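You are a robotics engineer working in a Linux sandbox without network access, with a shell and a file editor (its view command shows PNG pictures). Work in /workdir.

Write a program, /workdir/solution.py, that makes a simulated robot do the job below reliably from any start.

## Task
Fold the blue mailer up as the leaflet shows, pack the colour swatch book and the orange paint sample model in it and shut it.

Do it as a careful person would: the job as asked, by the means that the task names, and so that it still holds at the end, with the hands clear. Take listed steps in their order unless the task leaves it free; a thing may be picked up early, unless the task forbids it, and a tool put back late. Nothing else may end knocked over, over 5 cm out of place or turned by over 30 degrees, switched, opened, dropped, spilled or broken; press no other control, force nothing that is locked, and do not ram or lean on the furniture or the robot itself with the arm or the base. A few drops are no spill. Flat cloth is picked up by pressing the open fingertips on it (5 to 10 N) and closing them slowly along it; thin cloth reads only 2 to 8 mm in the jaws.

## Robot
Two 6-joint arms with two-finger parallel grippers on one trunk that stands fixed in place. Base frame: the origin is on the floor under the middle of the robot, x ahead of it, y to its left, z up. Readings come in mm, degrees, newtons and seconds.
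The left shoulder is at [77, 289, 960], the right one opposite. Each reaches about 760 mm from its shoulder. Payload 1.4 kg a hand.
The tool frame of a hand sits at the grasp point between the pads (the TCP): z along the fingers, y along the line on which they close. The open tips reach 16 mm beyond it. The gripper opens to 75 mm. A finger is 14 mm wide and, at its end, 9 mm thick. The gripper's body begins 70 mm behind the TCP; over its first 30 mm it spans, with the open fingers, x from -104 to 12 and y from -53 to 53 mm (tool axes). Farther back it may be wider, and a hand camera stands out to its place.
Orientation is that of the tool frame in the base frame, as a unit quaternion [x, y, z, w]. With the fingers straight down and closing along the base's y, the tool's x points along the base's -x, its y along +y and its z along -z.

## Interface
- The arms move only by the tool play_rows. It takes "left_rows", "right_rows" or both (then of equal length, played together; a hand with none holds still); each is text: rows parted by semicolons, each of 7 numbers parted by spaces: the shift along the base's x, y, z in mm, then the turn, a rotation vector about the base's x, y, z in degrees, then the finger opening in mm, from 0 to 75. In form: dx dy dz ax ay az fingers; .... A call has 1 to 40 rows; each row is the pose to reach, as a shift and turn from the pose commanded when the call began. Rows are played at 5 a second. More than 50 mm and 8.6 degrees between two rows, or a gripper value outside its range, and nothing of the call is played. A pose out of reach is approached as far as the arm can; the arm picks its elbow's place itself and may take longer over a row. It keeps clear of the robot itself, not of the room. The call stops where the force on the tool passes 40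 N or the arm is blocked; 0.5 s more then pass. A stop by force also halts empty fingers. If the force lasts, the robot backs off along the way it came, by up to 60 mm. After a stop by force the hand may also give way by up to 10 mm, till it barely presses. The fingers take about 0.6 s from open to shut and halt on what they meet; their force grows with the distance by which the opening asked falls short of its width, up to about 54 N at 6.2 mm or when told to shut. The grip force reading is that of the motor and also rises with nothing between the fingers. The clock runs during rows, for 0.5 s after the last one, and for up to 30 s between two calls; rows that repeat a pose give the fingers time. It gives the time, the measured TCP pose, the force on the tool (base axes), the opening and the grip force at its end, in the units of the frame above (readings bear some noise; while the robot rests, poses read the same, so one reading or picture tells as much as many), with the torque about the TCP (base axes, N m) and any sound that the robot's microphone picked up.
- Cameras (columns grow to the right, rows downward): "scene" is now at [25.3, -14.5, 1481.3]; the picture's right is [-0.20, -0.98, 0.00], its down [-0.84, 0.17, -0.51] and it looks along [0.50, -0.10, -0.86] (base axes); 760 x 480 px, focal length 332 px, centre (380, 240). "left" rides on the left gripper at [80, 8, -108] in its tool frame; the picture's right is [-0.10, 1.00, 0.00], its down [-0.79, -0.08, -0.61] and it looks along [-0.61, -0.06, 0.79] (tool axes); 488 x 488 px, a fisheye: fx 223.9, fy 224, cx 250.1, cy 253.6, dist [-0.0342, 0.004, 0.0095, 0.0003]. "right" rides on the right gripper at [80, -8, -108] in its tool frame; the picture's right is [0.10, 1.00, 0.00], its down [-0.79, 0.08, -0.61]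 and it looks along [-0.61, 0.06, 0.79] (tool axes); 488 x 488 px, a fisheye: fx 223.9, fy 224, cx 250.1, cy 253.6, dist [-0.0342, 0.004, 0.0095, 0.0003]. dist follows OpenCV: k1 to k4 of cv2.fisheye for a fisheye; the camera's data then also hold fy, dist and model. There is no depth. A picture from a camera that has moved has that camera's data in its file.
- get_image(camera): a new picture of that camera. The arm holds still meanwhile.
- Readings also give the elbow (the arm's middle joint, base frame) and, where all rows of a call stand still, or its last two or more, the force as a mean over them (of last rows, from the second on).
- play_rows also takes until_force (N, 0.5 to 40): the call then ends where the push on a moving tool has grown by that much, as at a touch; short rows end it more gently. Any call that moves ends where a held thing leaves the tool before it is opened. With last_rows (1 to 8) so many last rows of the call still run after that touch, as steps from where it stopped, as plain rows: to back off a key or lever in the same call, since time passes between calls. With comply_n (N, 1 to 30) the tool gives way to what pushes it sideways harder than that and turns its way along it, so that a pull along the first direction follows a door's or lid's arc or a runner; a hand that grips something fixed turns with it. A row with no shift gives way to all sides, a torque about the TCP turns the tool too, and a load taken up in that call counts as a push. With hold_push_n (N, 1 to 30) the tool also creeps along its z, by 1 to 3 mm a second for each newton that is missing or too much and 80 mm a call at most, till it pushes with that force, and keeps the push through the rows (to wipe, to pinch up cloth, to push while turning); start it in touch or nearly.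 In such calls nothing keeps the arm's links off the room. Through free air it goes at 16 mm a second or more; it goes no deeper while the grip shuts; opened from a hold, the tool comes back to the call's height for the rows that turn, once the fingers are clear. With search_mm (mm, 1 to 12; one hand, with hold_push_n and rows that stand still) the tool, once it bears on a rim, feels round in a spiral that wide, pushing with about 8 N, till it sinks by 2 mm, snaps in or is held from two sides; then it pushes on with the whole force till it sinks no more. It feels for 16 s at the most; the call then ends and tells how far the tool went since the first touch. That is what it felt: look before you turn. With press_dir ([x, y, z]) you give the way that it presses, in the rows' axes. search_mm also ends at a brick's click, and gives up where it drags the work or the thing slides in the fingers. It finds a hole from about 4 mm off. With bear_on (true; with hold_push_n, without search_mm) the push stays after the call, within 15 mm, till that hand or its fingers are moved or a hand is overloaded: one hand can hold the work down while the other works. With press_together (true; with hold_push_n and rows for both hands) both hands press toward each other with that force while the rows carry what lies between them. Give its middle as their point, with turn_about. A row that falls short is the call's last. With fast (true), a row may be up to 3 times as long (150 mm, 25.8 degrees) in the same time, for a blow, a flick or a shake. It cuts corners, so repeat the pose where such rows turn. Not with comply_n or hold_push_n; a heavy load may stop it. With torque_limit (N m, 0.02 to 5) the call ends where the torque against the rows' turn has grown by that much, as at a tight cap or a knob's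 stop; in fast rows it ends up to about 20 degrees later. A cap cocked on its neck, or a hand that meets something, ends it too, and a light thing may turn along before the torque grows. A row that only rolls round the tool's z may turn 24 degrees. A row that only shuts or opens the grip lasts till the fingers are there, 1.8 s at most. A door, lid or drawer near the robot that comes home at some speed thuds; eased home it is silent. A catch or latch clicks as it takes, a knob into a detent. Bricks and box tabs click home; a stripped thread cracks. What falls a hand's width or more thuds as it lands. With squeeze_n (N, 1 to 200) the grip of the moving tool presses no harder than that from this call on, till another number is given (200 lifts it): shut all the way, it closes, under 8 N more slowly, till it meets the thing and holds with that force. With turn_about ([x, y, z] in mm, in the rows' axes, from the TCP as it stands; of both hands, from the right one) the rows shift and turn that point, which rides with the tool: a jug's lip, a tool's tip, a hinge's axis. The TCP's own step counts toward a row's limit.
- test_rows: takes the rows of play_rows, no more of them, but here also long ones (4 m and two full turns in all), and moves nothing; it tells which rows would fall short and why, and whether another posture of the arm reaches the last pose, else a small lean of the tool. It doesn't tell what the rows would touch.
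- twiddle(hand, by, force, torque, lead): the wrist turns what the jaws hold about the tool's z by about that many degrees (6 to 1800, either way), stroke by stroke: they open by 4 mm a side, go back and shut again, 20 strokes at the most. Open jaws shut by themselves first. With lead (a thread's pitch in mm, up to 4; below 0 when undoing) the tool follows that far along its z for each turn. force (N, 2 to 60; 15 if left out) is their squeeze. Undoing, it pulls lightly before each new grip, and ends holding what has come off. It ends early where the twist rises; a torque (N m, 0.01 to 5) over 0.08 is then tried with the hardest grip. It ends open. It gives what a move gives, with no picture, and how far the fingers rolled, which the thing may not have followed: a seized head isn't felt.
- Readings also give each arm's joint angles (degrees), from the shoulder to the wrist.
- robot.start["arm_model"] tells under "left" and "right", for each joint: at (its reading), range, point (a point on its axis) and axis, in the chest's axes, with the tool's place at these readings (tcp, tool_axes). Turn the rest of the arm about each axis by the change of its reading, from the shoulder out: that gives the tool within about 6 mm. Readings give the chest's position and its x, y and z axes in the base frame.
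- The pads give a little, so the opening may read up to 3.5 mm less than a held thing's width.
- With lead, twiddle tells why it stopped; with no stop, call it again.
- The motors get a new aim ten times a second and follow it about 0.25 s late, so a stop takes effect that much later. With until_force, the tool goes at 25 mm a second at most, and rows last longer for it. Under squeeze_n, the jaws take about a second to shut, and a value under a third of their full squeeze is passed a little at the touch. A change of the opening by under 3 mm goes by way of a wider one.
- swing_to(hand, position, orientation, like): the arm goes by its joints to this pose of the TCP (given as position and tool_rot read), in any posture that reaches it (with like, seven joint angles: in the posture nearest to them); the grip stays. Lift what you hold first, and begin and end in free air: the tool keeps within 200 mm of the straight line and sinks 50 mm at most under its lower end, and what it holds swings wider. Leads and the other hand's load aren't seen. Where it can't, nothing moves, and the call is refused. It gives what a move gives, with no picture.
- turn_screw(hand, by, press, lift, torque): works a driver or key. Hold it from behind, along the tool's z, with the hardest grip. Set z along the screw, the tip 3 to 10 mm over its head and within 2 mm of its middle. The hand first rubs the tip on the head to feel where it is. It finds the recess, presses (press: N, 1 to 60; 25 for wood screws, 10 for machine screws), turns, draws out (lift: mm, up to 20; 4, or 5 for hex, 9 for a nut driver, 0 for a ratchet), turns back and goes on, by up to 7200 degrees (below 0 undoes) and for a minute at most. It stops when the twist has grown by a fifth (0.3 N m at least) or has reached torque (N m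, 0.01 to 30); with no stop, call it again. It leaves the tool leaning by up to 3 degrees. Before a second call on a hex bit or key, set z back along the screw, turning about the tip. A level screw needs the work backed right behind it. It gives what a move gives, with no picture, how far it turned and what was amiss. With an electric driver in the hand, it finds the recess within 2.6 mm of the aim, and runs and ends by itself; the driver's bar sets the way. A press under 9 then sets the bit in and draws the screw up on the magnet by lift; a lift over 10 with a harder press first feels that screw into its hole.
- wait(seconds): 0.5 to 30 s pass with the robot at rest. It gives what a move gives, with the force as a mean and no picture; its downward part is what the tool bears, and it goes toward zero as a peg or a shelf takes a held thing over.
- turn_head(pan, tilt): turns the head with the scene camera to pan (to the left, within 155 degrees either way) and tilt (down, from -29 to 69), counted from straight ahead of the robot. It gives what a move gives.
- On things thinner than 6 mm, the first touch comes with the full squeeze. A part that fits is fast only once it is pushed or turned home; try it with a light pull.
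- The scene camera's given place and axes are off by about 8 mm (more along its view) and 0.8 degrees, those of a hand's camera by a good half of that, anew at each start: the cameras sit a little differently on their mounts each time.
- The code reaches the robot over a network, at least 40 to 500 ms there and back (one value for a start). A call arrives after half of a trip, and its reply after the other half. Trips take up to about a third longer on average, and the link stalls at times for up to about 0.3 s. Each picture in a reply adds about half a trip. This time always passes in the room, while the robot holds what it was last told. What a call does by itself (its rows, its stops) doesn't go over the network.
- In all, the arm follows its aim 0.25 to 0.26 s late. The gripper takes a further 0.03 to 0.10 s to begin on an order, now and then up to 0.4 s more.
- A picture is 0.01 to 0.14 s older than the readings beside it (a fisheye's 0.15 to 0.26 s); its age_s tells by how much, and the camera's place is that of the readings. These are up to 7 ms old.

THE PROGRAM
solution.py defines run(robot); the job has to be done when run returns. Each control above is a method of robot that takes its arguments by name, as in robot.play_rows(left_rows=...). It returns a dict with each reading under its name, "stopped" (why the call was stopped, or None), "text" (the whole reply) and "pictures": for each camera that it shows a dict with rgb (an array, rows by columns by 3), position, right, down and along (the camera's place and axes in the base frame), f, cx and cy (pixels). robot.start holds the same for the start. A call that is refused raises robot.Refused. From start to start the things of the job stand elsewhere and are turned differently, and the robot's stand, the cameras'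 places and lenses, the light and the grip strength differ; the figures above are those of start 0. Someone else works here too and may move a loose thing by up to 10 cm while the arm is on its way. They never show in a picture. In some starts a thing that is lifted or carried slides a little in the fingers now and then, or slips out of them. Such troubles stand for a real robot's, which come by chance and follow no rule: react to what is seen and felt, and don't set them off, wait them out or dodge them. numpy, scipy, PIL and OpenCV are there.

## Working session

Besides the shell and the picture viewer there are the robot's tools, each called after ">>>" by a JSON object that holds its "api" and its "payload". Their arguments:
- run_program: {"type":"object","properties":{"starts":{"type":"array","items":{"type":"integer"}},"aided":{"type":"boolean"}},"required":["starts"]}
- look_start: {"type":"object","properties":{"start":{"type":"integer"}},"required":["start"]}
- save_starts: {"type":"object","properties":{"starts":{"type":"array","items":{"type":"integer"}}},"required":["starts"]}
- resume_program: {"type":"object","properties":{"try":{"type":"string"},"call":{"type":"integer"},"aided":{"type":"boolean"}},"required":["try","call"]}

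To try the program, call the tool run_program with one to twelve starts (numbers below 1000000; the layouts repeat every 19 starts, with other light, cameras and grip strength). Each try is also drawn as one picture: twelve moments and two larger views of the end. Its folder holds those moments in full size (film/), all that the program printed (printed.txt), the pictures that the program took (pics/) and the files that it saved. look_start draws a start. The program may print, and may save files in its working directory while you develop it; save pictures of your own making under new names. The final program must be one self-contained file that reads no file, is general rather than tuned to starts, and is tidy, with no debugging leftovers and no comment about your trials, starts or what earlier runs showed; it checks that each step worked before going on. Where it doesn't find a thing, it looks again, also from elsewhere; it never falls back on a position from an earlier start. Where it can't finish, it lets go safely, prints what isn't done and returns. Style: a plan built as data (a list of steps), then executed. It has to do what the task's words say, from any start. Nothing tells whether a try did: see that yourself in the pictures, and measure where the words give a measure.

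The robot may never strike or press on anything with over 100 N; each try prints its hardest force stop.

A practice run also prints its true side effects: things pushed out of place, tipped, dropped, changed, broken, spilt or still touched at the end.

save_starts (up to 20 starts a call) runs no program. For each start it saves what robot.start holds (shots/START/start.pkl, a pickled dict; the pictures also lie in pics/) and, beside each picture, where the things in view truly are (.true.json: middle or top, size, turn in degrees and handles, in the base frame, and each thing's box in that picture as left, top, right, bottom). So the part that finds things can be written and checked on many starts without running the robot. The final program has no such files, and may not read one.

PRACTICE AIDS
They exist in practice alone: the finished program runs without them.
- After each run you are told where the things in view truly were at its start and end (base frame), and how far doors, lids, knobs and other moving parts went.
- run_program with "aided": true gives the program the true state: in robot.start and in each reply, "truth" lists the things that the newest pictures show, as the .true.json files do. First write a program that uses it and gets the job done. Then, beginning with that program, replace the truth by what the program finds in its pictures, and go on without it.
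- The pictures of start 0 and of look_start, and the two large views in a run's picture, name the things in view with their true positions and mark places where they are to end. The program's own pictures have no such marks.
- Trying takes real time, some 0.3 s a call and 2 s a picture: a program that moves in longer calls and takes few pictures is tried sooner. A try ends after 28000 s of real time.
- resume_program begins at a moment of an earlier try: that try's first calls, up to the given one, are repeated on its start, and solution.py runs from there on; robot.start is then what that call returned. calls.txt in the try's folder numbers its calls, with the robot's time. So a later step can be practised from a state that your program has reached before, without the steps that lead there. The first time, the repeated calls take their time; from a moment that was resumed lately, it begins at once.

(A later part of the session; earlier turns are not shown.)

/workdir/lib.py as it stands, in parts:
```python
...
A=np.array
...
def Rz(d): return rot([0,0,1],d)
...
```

```bash
cd /workdir; cat lib.py; cat xp.py
```

```text
"""development helpers"""
import numpy as np, cv2, pickle, json
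from scipy.spatial.transform import Rotation as Rot
np.set_printoptions(precision=1,suppress=True,linewidth=200)
A=np.array
DOWN=A([[-1.,0,0],[0,1,0],[0,0,-1]])
def rot(axis,deg):
    axis=A(axis,float); return Rot.from_rotvec(axis/np.linalg.norm(axis)*np.radians(deg)).as_matrix()
def Rz(d): return rot([0,0,1],d)
def Rx(d): return rot([1,0,0],d)
def Ry(d): return rot([0,1,0],d)
def rv(R): return np.degrees(Rot.from_matrix(R).as_rotvec())
def unit(v): v=A(v,float); return v/np.linalg.norm(v)
SIDE={'left':1,'right':-1}
LIM=A([[-148,173],[-88,118],[2,175],[-88,88],[2,178],[-118,118]],float)
WR=A([-44,0,-166.3])
def fk(h,q,links=False):
    s=SIDE[h]; az=-s*q[0]; B=Rz(az); o=A([60,300.*s,960])
    d=lambda a:B@A([np.sin(np.radians(a)),0,np.cos(np.radians(a))])
    sh=o+B@A([20,0,0]); el=sh+264*d(q[1]); w4=el+252.24*d(q[1]+q[2]-13.77); p=q[1]+q[2]+q[3]; W=w4+74*d(p)
    R=B@Ry(p-180)@Rx(s*(q[4]-90))@Rz(s*q[5])@DOWN
    t=W-R@WR
    return (t,R,[sh,el,w4,W]) if links else (t,R)
def ik(h,t,R):
    s=SIDE[h]; W=A(t)+R@WR; v=W-A([60,300.*s,960]); az=np.degrees(np.arctan2(v[1],v[0]))
    M=Rz(-az)@R@DOWN
    a,b,c=Rot.from_matrix(M).as_euler('YXZ',degrees=True)
    p=a+180
    r=np.hypot(v[0],v[1])-20-74*np.sin(np.radians(p)); z=v[2]-74*np.cos(np.radians(p))
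    D=np.hypot(r,z); cs=(D*D-264**2-252.24**2)/(2*264*252.24)
    if cs>1: return None
    e=np.arccos(cs); q2=np.degrees(np.arctan2(r,z)-np.arctan2(252.24*np.sin(e),264+252.24*np.cos(e))); q3=np.degrees(e)+13.77
    return A([-s*az,q2,q3,p-q2-q3,s*b+90,s*c])
def margin(h,t,R):
    q=ik(h,t,R)
    if q is None: return -99
    return min(np.min(np.minimum(q-LIM[:,0],LIM[:,1]-q)),q[2]-30)
def project(p,P):
    P=np.atleast_2d(P)-p['position']; x=P@p['right'];y=P@p['down'];z=P@p['along']
    if p.get('model')=='fisheye':
        r=np.hypot(x,y)+1e-9; th=np.arctan2(r,z); k=p['dist']; t2=th*th
        d=th*(1+t2*(k[0]+t2*(k[1]+t2*(k[2]+t2*k[3]))))/r
        return np.c_[p['cx']+p['f']*d*x,p['cy']+p['fy']*d*y]
    return np.c_[p['cx']+p['f']*x/z,p['cy']+p['f']*y/z]
def rays(p,uv):
    uv=np.atleast_2d(uv).astype(float); x=(uv[:,0]-p['cx'])/p['f']; y=(uv[:,1]-p['cy'])/p.get('fy',p['f'])
    if p.get('model')=='fisheye':
        d=np.hypot(x,y)+1e-9; th=d.copy(); k=p['dist']
        for _ in range(8):
            t2=th*th; th=d/(1+t2*(k[0]+t2*(k[1]+t2*(k[2]+t2*k[3]))))
        v=np.c_[np.sin(th)*x/d,np.sin(th)*y/d,np.cos(th)]
    else: v=np.c_[x,y,np.ones_like(x)]; v/=np.linalg.norm(v,axis=1)[:,None]
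    return v@A([p['right'],p['down'],p['along']])
def onplane(p,uv,z):
    d=rays(p,uv); return p['position']+d*((z-p['position'][2])/d[:,2])[:,None]
def loadpic(path):
    p=json.load(open(path.replace('.png','.json')))
    for k in ['position','right','down','along','dist']:
        if k in p: p[k]=A(p[k],float)
    p['rgb']=cv2.imread(path)[:,:,::-1].copy(); return p
def jq(r,h): q=r[h+'_joint angles']; return A([q[0],q[1],q[3],q[4],q[5],q[6]])
class Bot:
    def __init__(s,robot,state=None):
        s.robot=robot; s.r=robot.start; s.truth={}; s.log=[]
        s.cmd={h:[A(s.r[h+'_position'],float),Rot.from_quat(s.r[h+'_tool_rot']).as_matrix(),float(np.clip(s.r[h+'_opening'],0,75))] for h in SIDE} if h_in(s.r) else None
        s.n=0; s.note(s.r)
    def note(s,r):
        for t in r.get('truth') or []: s.truth[t['name'].replace('blue mailer ','')]=t
        if h_in(r): s.r=r
    def call(s,name,**k):
        r=getattr(s.robot,name)(**k); s.n+=1; s.note(r); s.log.append((name,k,{a:b for a,b in r.items()},{h:[np.copy(x) for x in c] for h,c in s.cmd.items()})); return r
    def save(s): pickle.dump(s.log,open('log.pkl','wb'))
    def pos(s,h): return A(s.r[h+'_position'],float)
    def R(s,h): return Rot.from_quat(s.r[h+'_tool_rot']).as_matrix()
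    def F(s,h): return A(s.r.get(h+'_mean force',s.r[h+'_force']),float)
    def swing(s,h,p,R):
        q=ik(h,p,R); k={}
        if q is not None: k['like']=[float(x) for x in np.insert(q,2,0)]
        r=s.call('swing_to',hand=h,position=[float(x) for x in p],orientation=[float(x) for x in Rot.from_matrix(R).as_quat()],**k); s.cmd[h][:2]=[A(p,float),R]; return r
    def expand(s,h,pts,mm,deg):
        out=[]; p0,R0,g0=s.cmd[h]
        for w in pts:
            p,R,g=(list(w)+[None,None])[:3]
            p=p0 if p is None else A(p,float); R=R0 if R is None else R; g=g0 if g is None else g
            v=rv(R@R0.T); n=max(1,int(np.ceil(max(np.linalg.norm(p-p0)/mm,np.linalg.norm(v)/deg)-1e-6)))
            for i in range(1,n+1):
                f=i/n; out.append((p0+(p-p0)*f,Rot.from_rotvec(np.radians(v*f)).as_matrix()@R0,g0+(g-g0)*f))
            p0,R0,g0=p,R,g
        return out
    def move(s,mm=40,deg=8,**k):
        rows={h:s.expand(h,k.pop(h),mm,deg) for h in SIDE if h in k}
        n=max(len(v) for v in rows.values())
        for v in rows.values(): v+= [v[-1]]*(n-len(v))
        for i in range(0,n,40):
            kk={}
            for h,v in rows.items():
                p0,R0,_=s.cmd[h]
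                kk[h+'_rows']=';'.join(' '.join('%.2f'%x for x in [*(p-p0),*rv(R@R0.T),g]) for p,R,g in v[i:i+40])
                s.cmd[h]=list(v[i:i+40][-1])
            r=s.call('play_rows',**kk,**k)
            if r['stopped'] or any('out of reach' in a for a in r):
                if r['stopped']: print('   stopped:',r['stopped'])
                for h in rows: s.cmd[h][:2]=[s.pos(h),s.R(h)]
                break
        ex={a:b for a,b in r.items() if not any(a.startswith(x) for x in ['left_','right_','chest','head','t','pictures','stopped','left joints','right joints','stops so far'])}
        if ex: print('   extra',str(list(ex.values()))[:150])
        return r
    def pic(s,c): return s.call('get_image',camera=c)['pictures'][c]
    def show(s,h,tag=''):
        print('%3d t%.0f'%(s.n,s.r['t']),tag,h,'pos',s.pos(h),'err',s.pos(h)-s.cmd[h][0],rv(s.R(h)@s.cmd[h][1].T),'F',s.F(h),'op',s.r[h+'_opening'])
    def frame(s):
        m=s.truth['blue mailer']; return A([*m['centre'][:2],740.]),Rz(m['yaw'])
    def angles(s):
        ab=lambda n:''.join(w[0] for w in n.split()).upper()
        return ' '.join('%s=%.0f'%(ab(n),t['now']) for n,t in sorted(s.truth.items()) if 'now' in t and abs(t['now'])>.6)
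def h_in(r): return 'left_position' in r
def jac(h,q,off=(0,0,0)):
    p0,R0=fk(h,q); p0=p0+R0@A(off,float); J=np.zeros((6,6))
    for i in range(6):
        d=np.zeros(6); d[i]=.01; p,R=fk(h,q+d); p=p+R@A(off,float)
        J[:3,i]=(p-p0)/1000/np.radians(.01); J[3:,i]=rv(R@R0.T)/.01
    return J
"""experiment helpers on top of lib: poses in the blank's frame, corrected by joint offsets"""
from fing import *
def tool(z,y):
    z=unit(z); y=unit(A(y,float)-z*(z@A(y,float))); return np.c_[np.cross(y,z),y,z]
KP=A([80,80,80,10,10,10.])
class X(Bot):
    def __init__(s,robot):
        super().__init__(robot); s.dq={h:np.zeros(6) for h in SIDE}; s.dz={h:0 for h in SIDE}; s.mnt={}
    def upd(s): s.c,s.B=s.frame()
    def calib(s,h):
        p=s.pic(h); s.upd(); x,n,rms,d=fit(p,s.c,s.B); q=moved(p,x)
        if h not in s.mnt:
            m=mount(p,h,s.r[h+'_opening']); s.mnt[h]=moved(NOM[h],m[0]); print('mount',h,m[0]*[1,1,1,57,57,57],m[1],'%.2f'%m[2])
        m=s.mnt[h]; ax=lambda p:np.c_[p['right'],p['down'],p['along']]
        Rt=ax(q)@ax(m).T; tt=q['position']-Rt@m['position']
        t,R=s.pos(h),s.R(h); s.dq[h]=ik(h,tt,Rt)-ik(h,t,R)
        print('calib',h,n,'%.2f'%rms,tt-t,s.dq[h])
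    def W(s,h,tip,R,g=None,F=(0,0,0),off=(0,0,16)):
        """blank-frame tip pose (+ force to exert) -> commanded pose"""
        R=s.B@R; p=s.c+s.B@A(tip,float)-R@A(off,float)+[0,0,s.dz[h]]; q=ik(h,p,R)
        if q is None or margin(h,p,R)<0: s.bad(h,tip,q)
        if q is None: return p,R,g
        return (*fk(h,q-s.dq[h]+np.degrees(jac(h,q,off)[:3].T@(s.B@A(F,float))/KP)),g)
    def touch(s,h,tip,R,g,F=2,off=(0,0,16)):
        tip=A(tip,float)
        s.go(h,[(tip+[0,0,12],R,g,(0,0,0),off)],mm=20)
        s.go(h,[(tip+[0,0,-2],R,g,(0,0,-F),off),(tip+[0,0,-2],R,g,(0,0,-F),off)],mm=6)
        z=s.tip(h,off)[2]-tip[2]; s.dz[h]+=z; print('%3d'%s.n,'touch',h,'%.1f'%z,s.tip(h,off),'F',s.B.T@s.F(h),'q',jq(s.r,h))
    def tip(s,h,off=(0,0,16)):
        p,R=fk(h,ik(h,s.pos(h),s.R(h))+s.dq[h]); return s.B.T@(p+R@A(off,float)-s.c-[0,0,s.dz[h]])
    def go(s,h,pts,tag=None,**k):
        r=s.move(**{h:[s.W(h,*w) for w in pts]},**k)
        if tag is not None: print('%3d'%s.n,tag,h,'tip',s.tip(h),'want',A(pts[-1][0],float),'F',s.B.T@s.F(h),'op',s.r[h+'_opening'],'|',s.angles())
        return r
    def look(s,*cams,tag=''):
        for c in cams: s.pic(c)
        m=s.truth['blue mailer']; print('%3d'%s.n,tag,'box',m['centre'],m['yaw'],m['tilt'],'|',s.angles())
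    def bad(s,*a):
        if getattr(s.robot,'dry',False) is not True: s.save(); raise SystemExit('reach %s'%(a,))
    def radial(s,h,tip,tilt,roll=0):
        v=s.c+s.B@A(tip,float)-[60,300*SIDE[h],0]
        return s.B.T@Rz(np.degrees(np.arctan2(v[1],v[0])))@Ry(-tilt)@Rz(roll)@DOWN
import os,sys,contextlib,traceback
L,R='left','right'; Z=(0,0,0)
side=lambda t:tool([0,np.sin(np.radians(t)),-np.cos(np.radians(t))],[0,1,0])
def cs(a): return np.cos(np.radians(a))
def sn(a): return np.sin(np.radians(a))
def main(robot,fs):
    n=int(os.environ.get('ST') or os.getcwd().split('start')[-1].split('_')[0]); b=X(robot); b.upd(); b.k=n//19
    f=fs[n] if isinstance(fs,dict) else fs[n//19%len(fs)]
    if getattr(robot,'dry',False) is True: return f(b)
    with open('log.txt','w') as o, contextlib.redirect_stdout(o):
        try: f(b)
        except BaseException: traceback.print_exc(file=o)
        finally: b.save()
def _ang(s,n): return s.truth[n]['now']
X.ang=_ang
def _st(s,tag,h=L,off=(0,0,16)):
    m=s.truth['blue mailer']; f=lambda v:' '.join('%.0f'%x for x in v)
    print(s.n,tag,'tip',f(s.tip(h,off)),'F',f(s.B.T@s.F(h)),'op %.0f'%s.r[h+'_opening'],'box',f(s.B.T@(A(m['centre'])-s.c)),'t%d'%m['tilt'],'|',s.angles())
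X.st=_st
class Cr:
    """one-handed work on a crease: s outward from the crease, z up, lean inward"""
    def __init__(s,b,name,pt,out,Lp,flip=None,h=L):
        s.b,s.name,s.pt,s.u,s.Lp,s.h=b,name,A([*pt,0.]),A([*out,0.]),Lp,h
        s.Q=np.c_[np.cross(-s.u,[0,0,1]),-s.u,[0,0,1]]
        if flip is None: flip=max((0,1),key=lambda f:margin(h,b.c+b.B@s.pt+[0,0,16],b.B@s.Q@side(0)@Rz(180*f)+0)+(-.01*abs(ik(h,b.c+b.B@s.pt+[0,0,16],b.B@s.Q@side(0)@Rz(180*f))[5])))
        s.f=flip; s.sg=-1 if flip else 1
    def R(s,lean): return s.Q@side(-lean)@Rz(180*s.f)
    def P(s,d,z,lean,g,F=0,fin=0): return (s.pt+s.u*d+[0,0,z],s.R(lean),g,(0,0,-F),(0,s.sg*fin*g/2,16))
    def G(s,a,g,d=30,F=0): return s.P(d*cs(a),1.5+d*sn(a),a-90,g,F)
    def a(s): return sum(s.b.ang(n) for n in s.name) if isinstance(s.name,list) else s.b.ang(s.name)
    def lift(s,F=20,to=45):
        b=s.b; I=lambda d,t,g,F:s.P(-d,2.5,t,g,F,1); Lp=s.Lp; g=min(75,Lp+14)
        for k in range(3):
            b.upd(); b.go(s.h,[s.P(Lp/2-2,20,-2,g)]*2)
            b.go(s.h,[I(9.5,-2,g,2),I(9.5,-2,g,F),I(9.5,-2,g,F)],mm=10)
            b.go(s.h,[I(7.5,-2,Lp+9,F),I(5.5,-2,Lp+5,F),I(5.5,-2,Lp+5,F)]+[I(5.5,-2+5.4*i,Lp+5-2*i,F) for i in range(1,6)]+[I(5.5,to,Lp-5,F)],deg=8.5); b.st('lift')
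            b.go(s.h,[I(5.5,to,Lp-5,8),I(6,to-15,g,4),I(6,to-25,g,0),s.P(Lp/2,30,0,75)],deg=5); b.st('released')
            if s.a()>5: return
    def pinch(s,a0=45,d=None):
        b=s.b; b.upd(); a=s.a(); d=d or s.Lp-28; m=max(a,a0)
        E=lambda r,g,w=0:s.P(r*cs(a)-w*sn(a),max(1.5+r*sn(a)+w*cs(a),8),m-90,g)
        b.go(s.h,[s.P(s.Lp/2,75,0,50),E(s.Lp+12,40,6),E(d,34,6)]); b.go(s.h,[E(d,20,4),E(d+2,8,3),E(d+3,0,3),E(d+3,0,3)]); b.st('pinch'); s.at=m; s.d=d+3
    def turn(s,a,F=2):
        n=int(abs(a-s.at)/6)+1; s.b.go(s.h,[s.G(k,0,s.d,F) for k in np.linspace(s.at,a,n+1)[1:]]+[s.G(a,0,s.d,F)]); s.at=a; s.b.st('turn%d'%a)
    def rest(s,guess):
        b=s.b; n=int(abs(guess-s.at)/6)+1
        b.go(s.h,[s.G(k,0,s.d) for k in np.linspace(s.at,guess,n+1)[1:]]+[s.G(guess,40,s.d)]*4); s.at=guess; b.st('REST')
    def regrip(s):
        b=s.b; b.upd(); s.at=max(45,min(135,s.a())); b.go(s.h,[s.G(s.at,40,s.d),s.G(s.at,0,s.d)]+[s.G(s.at,0,s.d)]*2)
    def flat(s,to=178,F=15,hold=0):
        b=s.b; a=s.at; d=s.d; O=lambda a,lean,g,F:s.P(d*cs(a)+2*sn(a),1.5+d*sn(a)-2*cs(a),lean,g,F,-1)
        b.go(s.h,[O(a,a-90,0,3),O(a,a-95,12,6),O(a,a-105,24,8),O(a+3,a-115,32,8),O(a+6,0,38,8),O(a+10,-5,40,8)]); b.st('on top')
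        b.go(s.h,[O(k,-5,40,10) for k in np.linspace(a+15,to,5)]+[O(to,-5,40,F)]*2); b.st('flat')
        if hold: b.call('wait',seconds=hold)
        b.go(s.h,[O(k,-5,50,0) for k in np.linspace(to,100,8)]+[s.P(0,70,0,75)]); b.st('REST')
```

View /workdir/v/leaf.png

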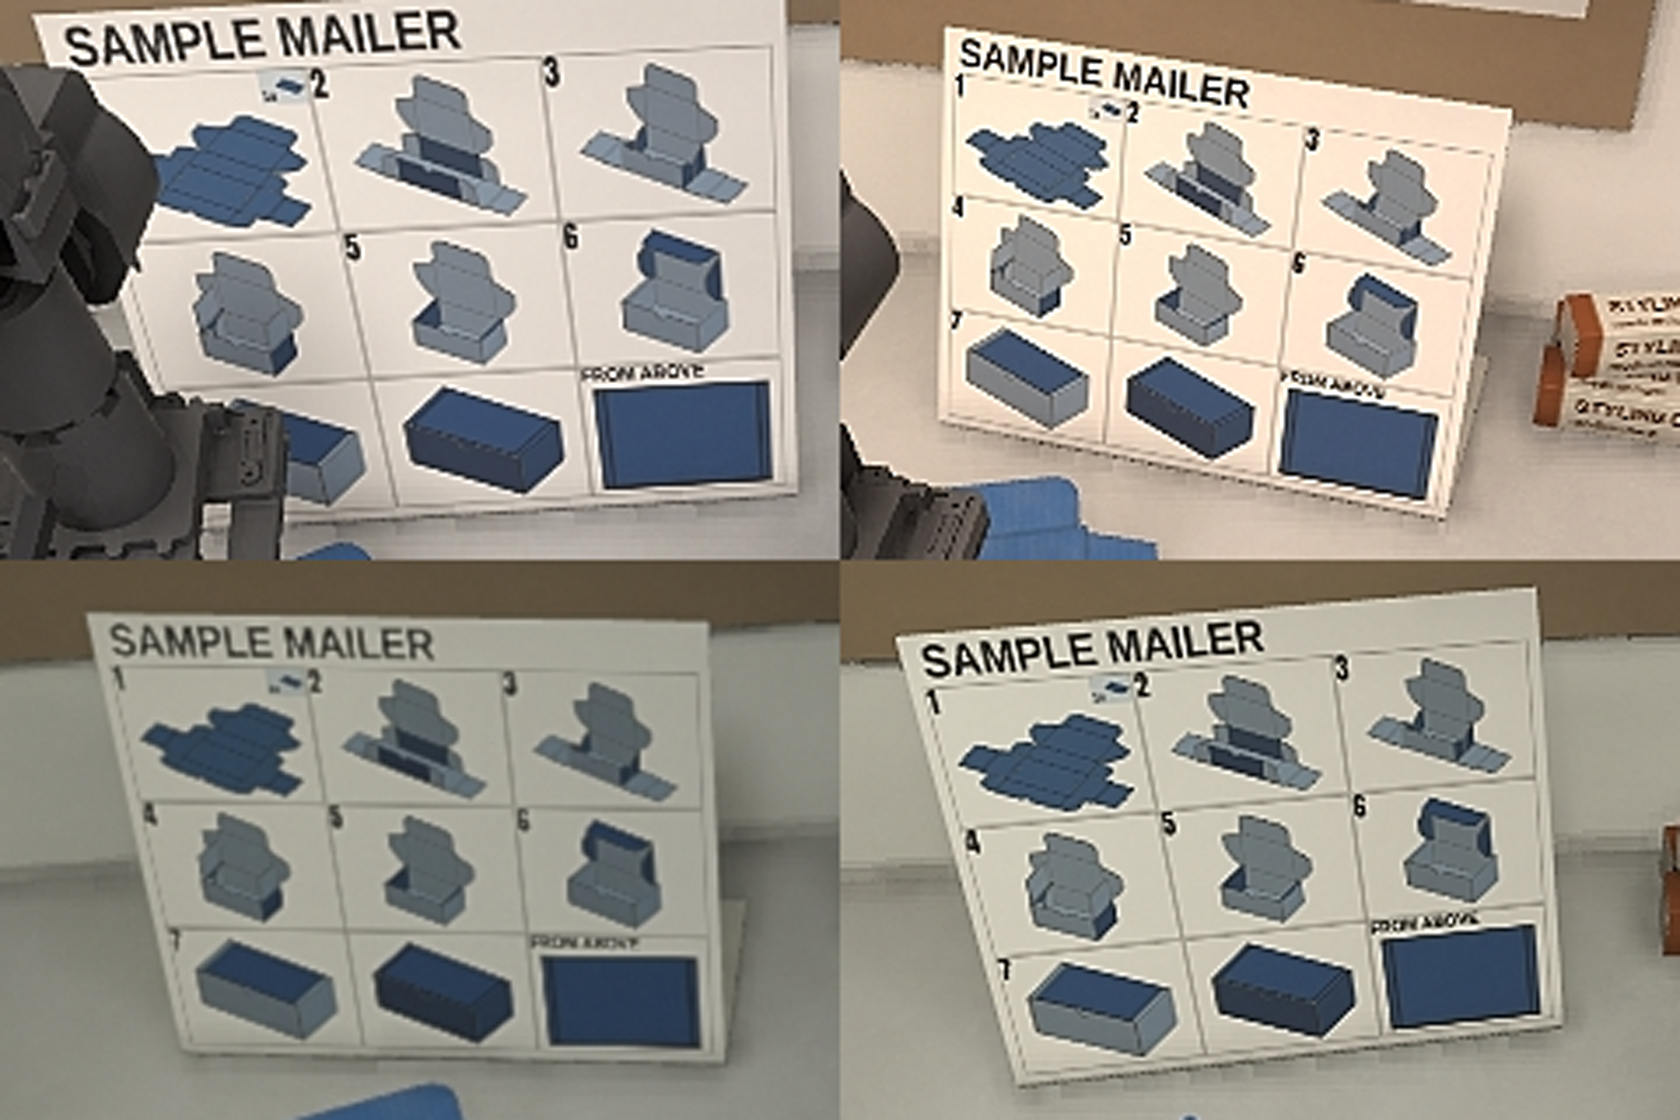

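```bash
cd /workdir; cat flat.py fing.py dry.py mont.py lg solution.py; ls runs | tail -8; ls runs/$(ls runs | tail -1); cat shots/5/pics/000_scene.true.json | head -c 3000
```

```text
from lib import *
from scipy.ndimage import map_coordinates, gaussian_filter
from scipy.optimize import least_squares
# right half of the outline, from the front middle to the tip of the flap
HALF=A([(10,-112),(85,-112),(105,-109),(131,-96),(131,-58),(127,-54),(95,-54),(95,-52),(149,-52),(150,-48.5),(213.5,-45.5),(213.5,-11),(213.5,11),(213.5,45.5),(150,48.5),(149,52),(95,52),(95,54),(127,54),(131,58),(131,96),(105,109),(85,112),(85,114.5),(97,120),(113,135),(128,160),(128,189),(77,208),(72,213),(72,252),(67,264),(55,269),(0,269)],float)
SKIP={5,6,7,11,15,16,17,22,8,14,28}
def segs(H):
    S=[(H[i],H[i+1]) for i in range(len(H)-1) if i not in SKIP]
    return S+[(b*[-1,1],a*[-1,1]) for a,b in S]
def samples(H,step=4):
    P=[];N=[];I=[]
    for k,(a,b) in enumerate(segs(H)):
        L=np.linalg.norm(b-a); n=max(1,int(L/step)); d=(b-a)/L
        for f in (np.arange(n)+.5)/n:
            if L>20 and min(f,1-f)*L<3: continue
            P.append(a+(b-a)*f); N.append([d[1],-d[0]]); I.append(k)
    return A(P),A(N),A(I)
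def chan(p):
    im=p['rgb'].astype(np.float32); return im
def moved(p,x):
    R=Rot.from_rotvec(x[3:6]).as_matrix(); q=dict(p); q['position']=p['position']+x[:3]
    for k in ['right','down','along']: q[k]=R@p[k]
    return q
def edges(p,P,N,reach):
    im=p['rgb'].astype(np.float32); u=project(p,P); v=project(p,P+N*.5)-u
    T=project(p,P+np.cross(N,[0,0,1])*.5)-u; n=np.c_[T[:,1],-T[:,0]]; n/=np.linalg.norm(n,axis=1)[:,None]; n*=np.sign(np.sum(n*v,1))[:,None]
    s=np.arange(-reach-3,reach+3.01,.5); G=u[:,None]+s[None,:,None]*n[:,None]
    C=np.stack([map_coordinates(im[:,:,c],[G[...,1],G[...,0]],order=1) for c in range(3)],-1)
    bl=(C[...,2]-C[...,0]); blue=bl/(C.sum(-1)+30)>.1; grey=(bl/(C.sum(-1)+30)<.04)&(C.sum(-1)>200)
    g=bl[:,4:-8]+bl[:,5:-7]-bl[:,7:-5]-bl[:,8:-4]; ok=blue[:,0:-12]&grey[:,12:]
    g=np.where(ok,g,0); k=g.argmax(1); i=np.arange(len(P)); good=(g[i,k]>15)&(k>0)&(k<g.shape[1]-1)
    k=np.clip(k,1,g.shape[1]-2); a,b,c=g[i,k-1],g[i,k],g[i,k+1]; d=s[6:-6][k]+.5*np.clip(.5*(a-c)/(a-2*b+c-1e-6),-.5,.5)
    return u+n*d[:,None],n,good
def fit(p,c,B,H=HALF,x=None):
    P,N,I=samples(H); P=np.c_[P,0*P[:,0]]@B.T+[c[0],c[1],742.5]; N=np.c_[N,0*N[:,0]]@B.T
    x=np.zeros(6) if x is None else x
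    for reach in [30,20,12,6,3,2]:
        e,n,g=edges(moved(p,x),P,N,reach)
        f=lambda x:np.r_[np.sum((project(moved(p,x),P[g])-e[g])*n[g],1),x[:3]/30,x[3:]/.1]
        x=least_squares(f,x,loss='soft_l1',f_scale=max(.5,reach/8),x_scale=[1,1,1,.003,.003,.003]).x
    return x,g.sum(),np.sqrt(np.median(f(x)**2))*1.48,(e,n,g,I,P,N)
from flat import *
NOM={}
for h,s in SIDE.items():
    al=unit([-.61,-.06*s,.79]); ri=unit([-.1*s,1,0]); ri=unit(ri-al*(al@ri))
    NOM[h]=dict(position=A([80,8.*s,-108]),right=ri,down=np.cross(al,ri),along=al)
# x0, tip thickness, knee (y,z), shoulder (y,z), corner (y,z), inner edge: x at the tip, x at z=-40
SH=A([6.9,2.52,7.28,-11.16,20.2,-42.3,0,0,-6.6,-44.9])
def fpoints(sh,g):
    P=[];T=[]
    for s in (1,-1):
        y=lambda d:s*(g/2+d)
        pl=[A([sh[0],y(sh[1]),16]),A([sh[0],y(sh[2]),sh[3]]),A([sh[0],y(sh[4]),sh[5]]),A([sh[0],y(sh[6]),sh[7]])]
        sg=[(pl[0],pl[1],10,s),(pl[1],pl[2],12,s),(A([sh[9],y(0),-40]),A([sh[8],y(0),16]),14,s),(A([sh[8],y(0),16]),A([sh[0],y(0),16]),3,s),(A([sh[0],y(0),16]),pl[0],1,s)]
        for a,b,n,o in sg:
            for f in (np.arange(n)+.7)/(n+.4): P.append(a+(b-a)*f); T.append(unit(b-a)*o)
    return A(P),A(T)
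def fedges(p,P,T,reach):
    im=np.log(p['rgb'].astype(np.float32).sum(2)+25); u=project(p,P); t=project(p,P+T*.3)-u
    n=np.c_[t[:,1],-t[:,0]]; n/=np.linalg.norm(n,axis=1)[:,None]
    s=np.arange(-reach-2,reach+2.01,.5); G=u[:,None]+s[None,:,None]*n[:,None]
    C=np.exp(map_coordinates(im,[G[...,1],G[...,0]],order=1)); dark=np.median(np.exp(map_coordinates(im,(u-n*3).T[::-1],order=1)))
    g=(C[:,6:-2]+C[:,5:-3]-C[:,3:-5]-C[:,2:-6]); g=np.where((C[:,:-8]<dark*1.7)&(C[:,8:]>C[:,:-8]*1.35),g,0)
    k=g.argmax(1); i=np.arange(len(P)); good=(g[i,k]>dark*.4)&(k>0)&(k<g.shape[1]-1)
    k=np.clip(k,1,g.shape[1]-2); a,b,c=g[i,k-1],g[i,k],g[i,k+1]; d=s[4:-4][k]+.5*np.clip(.5*(a-c)/(a-2*b+c-1e-6),-.5,.5)
    return u+n*d[:,None],n,good
def mount(p,h,g,sh=SH,x=None):
    p={**p,**NOM[h]}; P,T=fpoints(sh,g); x=np.zeros(6) if x is None else x
    for reach in [16,10,5,3,2]:
        e,n,ok=fedges(moved(p,x),P,T,reach)
        f=lambda x:np.r_[np.sum((project(moved(p,x),P[ok])-e[ok])*n[ok],1)/.5,x[:3]/4,x[3:]/.008]
        x=least_squares(f,x,loss='soft_l1',f_scale=max(1,reach/4),x_scale=[1,1,1,.003,.003,.003]).x
    return x,ok.sum(),np.median(abs(f(x)))*.74,(p,e,n,ok)
"""offline kinematic dry run: python3 dry.py START"""
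import sys,io,contextlib; from lib import *
import os; os.environ["ST"]=sys.argv[1]
import xp, solution
st=int(sys.argv[1]); S=pickle.load(open(f'shots/{st%19}/start.pkl','rb'))
T={}
for c in ['scene','left','right']:
    for t in json.load(open(f'shots/{st%19}/pics/000_{c}.true.json'))['things']: T[t['name']]=t
class Fake:
    dry=True
    def __init__(s):
        s.start=dict(S,truth=list(T.values())); s.r=dict(s.start); s.n=0
    def set(s,h,p,R,g=None):
        q=ik(h,p,R); m=margin(h,p,R)
        if m<3 or q[2]>158: print('call',s.n,h,'margin %.0f'%m,p,q,file=sys.stderr)
        s.r[h+'_position']=list(p); s.r[h+'_tool_rot']=Rot.from_matrix(R).as_quat()
        if g is not None: s.r[h+'_opening']=g
    def play_rows(s,**k):
        s.n+=1; n=0
        for h in SIDE:
            if h+'_rows' in k:
                p,R=A(s.r[h+'_position']),Rot.from_quat(s.r[h+'_tool_rot']).as_matrix()
                for row in k[h+'_rows'].split(';'):
                    v=A(row.split(),float); s.set(h,p+v[:3],Rot.from_rotvec(np.radians(v[3:6])).as_matrix()@R,v[6])
                n=k[h+'_rows'].count(';')+1
        s.r['t']+=n*.2+.7; return dict(s.r)
    def swing_to(s,hand,position,orientation,like=None): s.n+=1; s.set(hand,A(position),Rot.from_quat(orientation).as_matrix()); return dict(s.r)
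    def __getattr__(s,n):
        def f(**k): s.n+=1; return dict(s.r)
        return f
xp.X.calib=lambda s,h,**k:s.pic(h); Bot.save=lambda s:None
f=Fake()
with contextlib.redirect_stdout(io.StringIO()): solution.run(f)
print('dry ok',f.n,'calls',round(f.r['t']),'s')
import sys,glob,cv2,numpy as np,os
# usage: mont.py run cols scale pattern...
run=sorted(glob.glob('/workdir/runs/*'))[-1] if sys.argv[1]=='-' else glob.glob('/workdir/runs/'+sys.argv[1]+'*')[0]
cols=int(sys.argv[2]); sc=float(sys.argv[3]); fs=[]
crop=os.environ.get('CROP')
for p in sys.argv[4:]: fs+=sorted(glob.glob(run+'/'+(p if '/' in p else 'pics/'+p)+'.png'))
ims=[]
for f in fs:
    im=cv2.imread(f); im=(255*np.clip(im/np.percentile(im,97),0,1)**.75).astype(np.uint8)
    if crop and im.shape[1]!=488: a=list(map(int,crop.split(','))); im=im[a[1]:a[3],a[0]:a[2]]; im=cv2.resize(im,None,fx=488/im.shape[0],fy=488/im.shape[0],interpolation=cv2.INTER_CUBIC)
    im=cv2.resize(im,None,fx=sc,fy=sc,interpolation=cv2.INTER_CUBIC if sc>1 else cv2.INTER_AREA); cv2.putText(im,os.path.basename(f)[:-4],(4,16),0,.55,(0,255,255),2); ims.append(im)
H=max(i.shape[0] for i in ims);W=max(i.shape[1] for i in ims); rows=-(-len(ims)//cols)
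o=np.zeros((rows*H,cols*W,3),np.uint8)
for k,i in enumerate(ims): o[k//cols*H:k//cols*H+i.shape[0],k%cols*W:k%cols*W+i.shape[1]]=i
cv2.imwrite('/workdir/v/m.png',o); print(run,len(fs),o.shape)
#!/bin/bash
# lg N [from] : logs of the last N runs
for r in $(ls -d /workdir/runs/* | tail -${1:-1}); do echo $r; cut -c1-190 $r/log.txt | sed 's/want \[[^]]*\]//; s/  */ /g' | tail -n +${2:-1}; done; date +%H:%M
import sys; sys.path.insert(0,'/workdir')
from xp import *
def first(b,c):
    b.go(L,[c.P(30,60,0,75)]); b.calib(L); p=c.P(-9,2.5,-2,75,0,1); b.touch(L,p[0],p[1],75,off=p[4])
def t1(b):
    c=Cr(b,'front wall',(40,-51.5),(0,-1),61); first(b,c); c.lift(); c.pinch()
    for T,g in [(0,68),(10,75),(30,80),(60,85),(120,90)]:
        c.turn(125)
        while T>0: b.call('wait',seconds=min(T,30)); T-=30
        b.st('held'); c.rest(g); c.regrip()
    c.rest(90); b.call('wait',seconds=30); b.st('later')
def t2(b):
    c=Cr(b,'front wall',(40,-51.5),(0,-1),61); first(b,c); c.lift(); c.pinch()
    for g in (68,70,72):
        c.turn(125); c.rest(g); c.regrip()
    c.turn(132); c.flat(); b.look(L); c.regrip(); c.turn(132); c.flat(hold=10); b.look(L)
    c.regrip(); c.turn(60); c.rest(85); c.regrip(); c.turn(40); c.rest(75); b.call('wait',seconds=30); b.st('later')
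def t3(b):
    c=Cr(b,['left wall top','left inner wall'],(-152.5,25),(-1,0),61); first(b,c); b.look(L); c.lift(); c.pinch(); c.turn(90); c.rest(45); c.regrip()
    c.turn(132); b.look(L); c.rest(60); c.regrip(); c.turn(132); c.flat(); b.look(L,'scene')
def run(robot): main(robot,{27:t1,46:t2,2:t3,13:t3,7:t3})
013_start46
013_start5
014_start27
014_start5
015_start27
016_start2
016_start27
016_start46
calls.txt
film
film.png
log.pkl
log.txt
pics
printed.txt
solution.py
{"time_s": 0.0, "things": [{"name": "blue mailer", "centre": [428.0, 197.0, 741.0], "size": [176.0, 103.0, 3.0], "yaw": -106.0, "tilt": 0, "foot_top_z": [740.0, 743.0], "box": [199, 254, 291, 303]}, {"name": "colour swatch book", "centre": [508.0, -290.0, 752.0], "size": [115.0, 36.0, 16.0], "yaw": -148.0, "tilt": 0, "foot_top_z": [744.0, 760.0], "box": [429, 186, 477, 226]}, {"name": "blue mailer inside", "top": [432.0, 196.0, 743.0], "size": [132.0, 76.0], "yaw": -106.0}, {"name": "orange paint sample model", "centre": [466.0, -227.0, 753.0], "size": [100.0, 42.0, 19.0], "yaw": -143.0, "tilt": 0, "foot_top_z": [744.0, 763.0], "box": [411, 211, 452, 243]}, {"name": "blue mailer front wall", "centre": [350.0, 219.0, 741.0], "moves": "turns", "axis": [0.28, 0.96, 0.0], "pivot": [379.0, 211.0, 741.0], "now": 0.0, "shut_open": [90.0, 0.0], "box": [191, 298, 281, 332]}, {"name": "blue mailer right front ear", "centre": [321.0, 116.0, 741.0], "handles": [[320.0, 98.0, 741.0]], "moves": "turns", "axis": [-0.96, 0.28, 0.0], "pivot": [325.0, 138.0, 741.0], "now": -0.0, "shut_open": [90.0, 0.0], "box": [275, 304, 302, 331]}, {"name": "blue mailer right outer wall", "centre": [395.0, 82.0, 741.0], "moves": "turns", "axis": [-0.96, 0.28, 0.0], "pivot": [404.0, 112.0, 741.0], "now": -0.0, "shut_open": [90.0, 0.0], "box":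 [282, 258, 319, 306]}, {"name": "blue mailer left front ear", "centre": [380.0, 322.0, 741.0], "handles": [[389.0, 338.0, 741.0]], "moves": "turns", "axis": [0.96, -0.28, 0.0], "pivot": [372.0, 301.0, 741.0], "now": -0.0, "shut_open": [90.0, 0.0], "box": [171, 298, 200, 325]}, {"name": "blue mailer right wall top", "centre": [386.0, 50.0, 741.0], "moves": "turns", "axis": [-0.96, 0.28, 0.0], "pivot": [387.0, 53.0, 741.0], "now": -0.0, "shut_open": [90.0, 0.0], "box": [311, 262, 321, 304]}, {"name": "blue mailer back wall", "centre": [507.0, 174.0, 741.0], "moves": "turns", "axis": [-0.28, -0.96, 0.0], "pivot": [478.0, 183.0, 741.0], "now": -0.0, "shut_open": [90.0, 0.0], "box": [214, 231, 295, 259]}, {"name": "blue mailer left outer wall", "centre": [461.0, 311.0, 741.0], "moves": "turns", "axis": [0.96, -0.28, 0.0], "pivot": [453.0, 282.0, 741.0], "now": -0.0, "shut_open": [90.0, 0.0], "box": [170, 252, 213, 299]}, {"name": "blue mailer right inner wall", "centre": [377.0, 18.0, 741.0], "handles": [[371.0, -3.0, 741.0]], "moves": "turns", "axis": [-0.96, 0.28, 0.0], "pivot": [385.0, 47.0, 741.0], "now": -0.0, "shut_open": [90.0, 0.0], "box": [314, 262, 348, 304]}, {"name": "blue mailer right back ear", "centre": [476.0, 71.0, 741.0], "handles": [[468.0, 56.0, 741.0]], "moves": "turns", "axis": [-0.96, 0.28, 0.0], "pivot": [484.0, 92.0, 741.0], "now": 0.0, "shut_open": [90.0, 0.0], "box": [290, 236, 314, 259]}, {"name": "blue mailer left wall top", "centre": [470.0, 344.0, 741.0], "moves": "turns", "axis": [0.96, -0.28, 0.0], "pivot": [469.0, 340.0, 741.0], "now": -0.0, "shut_open": [90.0, 0.0]}, {"name": "blue mailer left back ear", "centre
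```

View /workdir/v/m0.png

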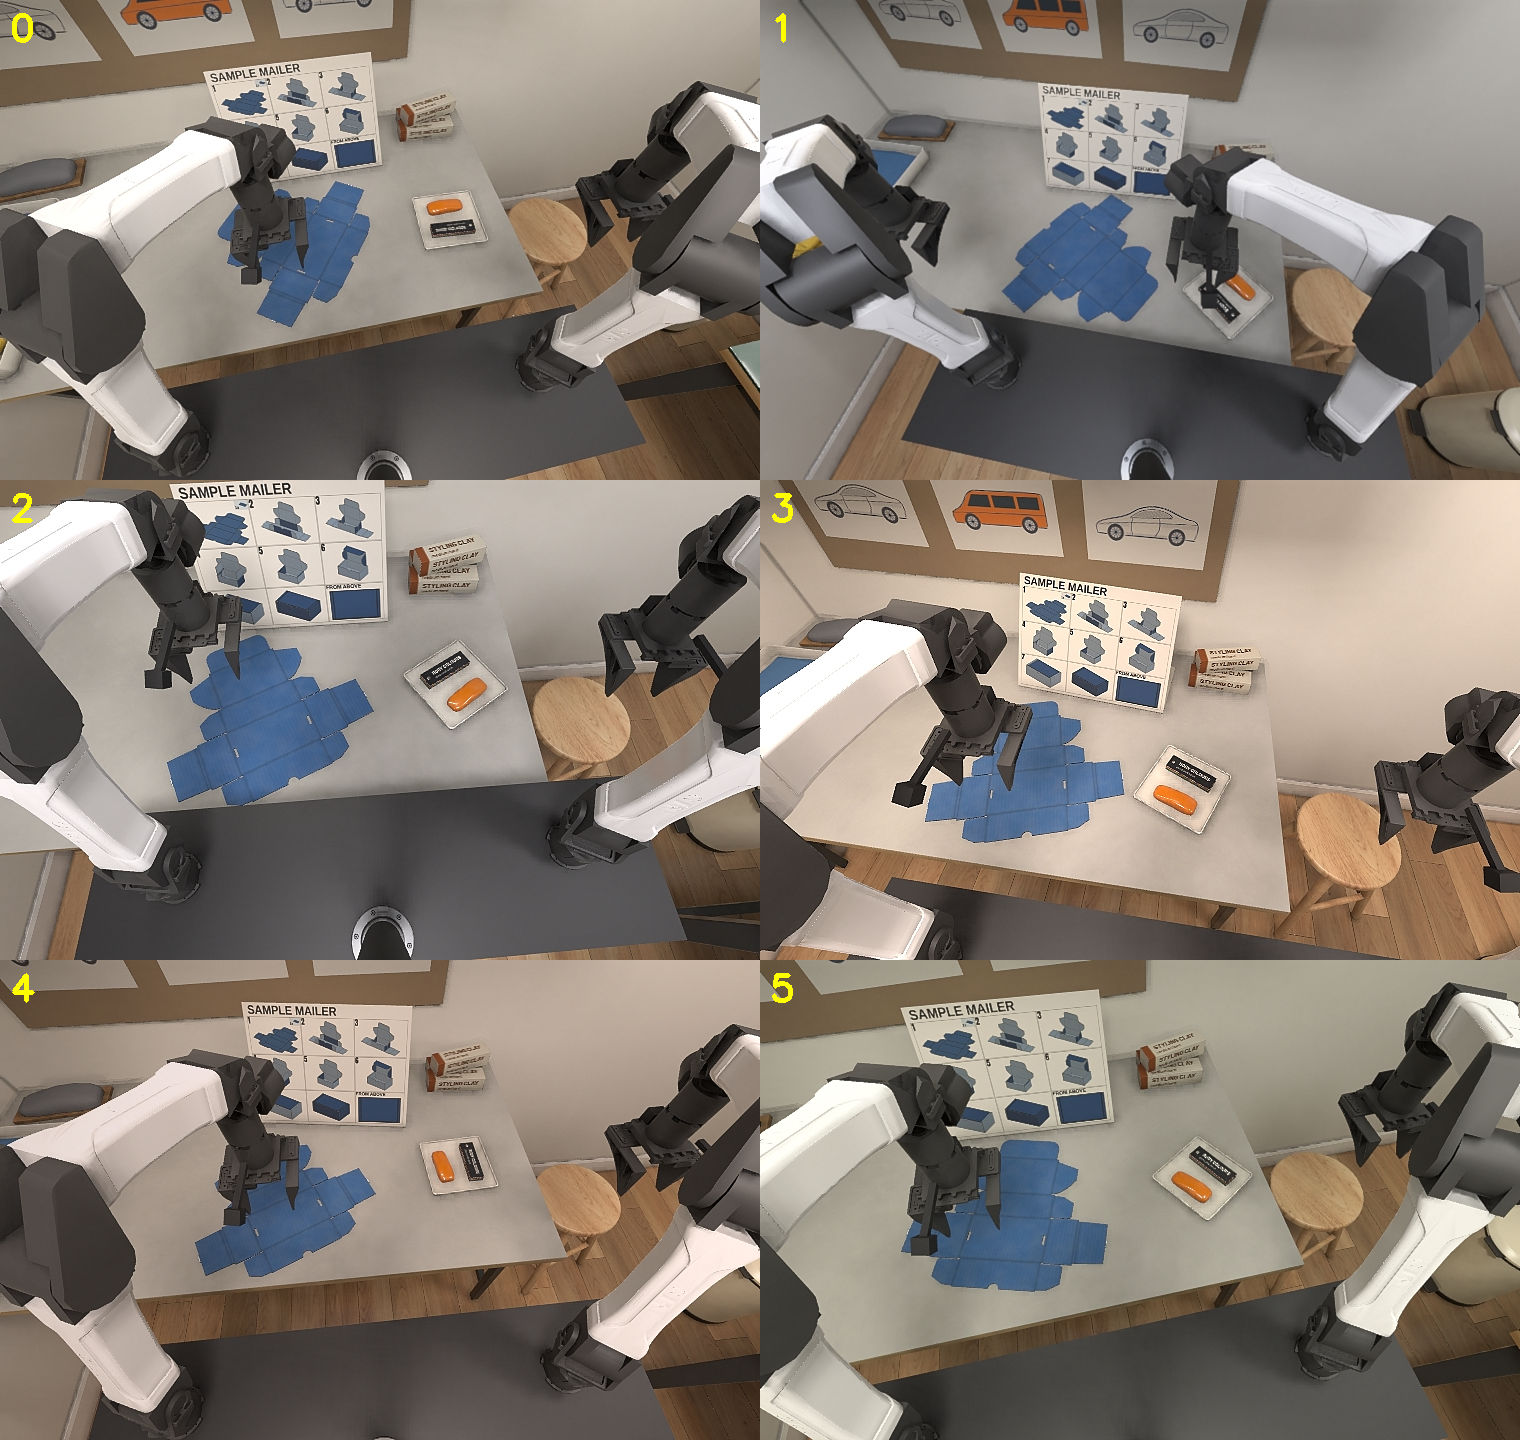

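```bash
cd /workdir; cat > /tmp/g.py <<'E'
import sys; sys.path.insert(0,'/workdir')
from lib import *
D={}
for st in range(19):
    T={}
    for c in ['scene','left','right']:
        for t in json.load(open(f'shots/{st}/pics/000_{c}.true.json'))['things']: T[t['name']]=t
    m=T['blue mailer']; c=A(m['centre']); B=Rz(m['yaw'])
    for n,t in T.items():
        if 'pivot' in t:
            D.setdefault(n[12:],[]).append(np.r_[B.T@(A(t['pivot'])-c),B.T@(A(t['centre'])-c),B.T@A(t['axis']),(B.T@(A(t['handles'][0])-c))[:2] if 'handles' in t else [0,0],t['shut_open']])
for n in sorted(D):
    if 'left' not in n: print(n,np.mean(D[n],0))
print([n for n in T if 'mailer' not in n])
E
python3 /tmp/g.py; python3 - <<'E'
import pickle
l=pickle.load(open('/workdir/runs/016_start27/log.pkl','rb'))
r=l[6][2]; print(l[6][0],[k for k in r]); print(r['text'][:1200])
E
```

```text
back wall [-0.  51.4  0.  -0.  82.2  0.   1.   0.   0.   0.   0.  90.   0. ]
front wall [  0.2 -51.4   0.    0.1 -81.6   0.   -1.   -0.    0.    0.    0.   90.    0. ]
lid [  0.3 112.4   0.    0.1 162.3   0.    1.    0.    0.    0.    0.   90.    0. ]
right back ear [ 85.1  82.7   0.  107.5  80.7   0.    0.   -1.    0.  124.4  76.8  90.    0. ]
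right front ear [ 85.1 -82.6   0.  107.6 -80.5   0.    0.   -1.    0.  124.7 -76.5  90.    0. ]
right inner wall [156.3   0.3   0.  186.1   0.4   0.    0.   -1.    0.  208.2   0.3  90.    0. ]
right lid wing [ 77.1 160.9   0.   99.2 162.4   0.    0.   -1.    0.  121.  172.6  90.    0. ]
right outer wall [ 88.3   0.    0.  119.2   0.    0.    0.   -1.    0.    0.    0.   90.    0. ]
right wall top [149.5   0.1   0.  153.    0.1   0.    0.   -1.    0.    0.    0.   90.    0. ]
tuck flap [ -0.3 212.    0.   -0.2 239.1   0.    1.    0.    0.   -0.5 258.   90.    0. ]
['colour swatch book', 'orange paint sample model']
play_rows ['stopped', 'text', 't', 'left_position', 'left_tool_rot', 'left_force', 'left_torque', 'left_opening', 'left_finger_force', 'left_joint angles', 'left_elbow', 'right_position', 'right_tool_rot', 'right_force', 'right_torque', 'right_opening', 'right_finger_force', 'right_joint angles', 'right_elbow', "left joints allow a turn about the tool's z of", 'chest position', 'chest axes', 'head pan, tilt', 'stopped in row 10 (left hand)', 'truth', 'pictures']
t: 12.6
left_position: [373.4, 322.6, 779.7]
left_tool_rot: [0.017, 0.924, 0.381, -0.031]
left_force: [1.4, 0.5, 0.3]
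left_torque: [0.03, 0.05, 0.02]
left_opening: 56.2
left_finger_force: 0.0
left_joint angles: [14.6, 47.6, 0.0, 99.4, 50.3, 132.1, 19.2]
left_elbow: [269.6, 246.1, 1136.0]
right_position: [267.8, -50.9, 953.3]
right_tool_rot: [-0.003, 1.0, -0.001, 0.001]
right_force: [-0.7, 0.7, 0.2]
right_torque: [0.0, 0.01, 0.0]
right_opening: 75.0
right_finger_force: 0.1
right_joint angles: [44.8, 18.2, 0.0, 89.4, 72.3, 90.1, 44.5]
right_elbow: [133.0, -229.3, 1213.7]
left joints allow a turn about the tool's z of: [140.0, -100.0]
chest position: [-0.0, 0.1, 960.0]
chest axes: [[1.0, 0.0, 0.0], [0.0, 1.0, 0.0], [0.0, 0.0, 1.0]]
head pan, tilt: [9.4, 63.7]
stopped in row 10 (left hand): the held thing left the tool; the commanded pose is now the measured one
```

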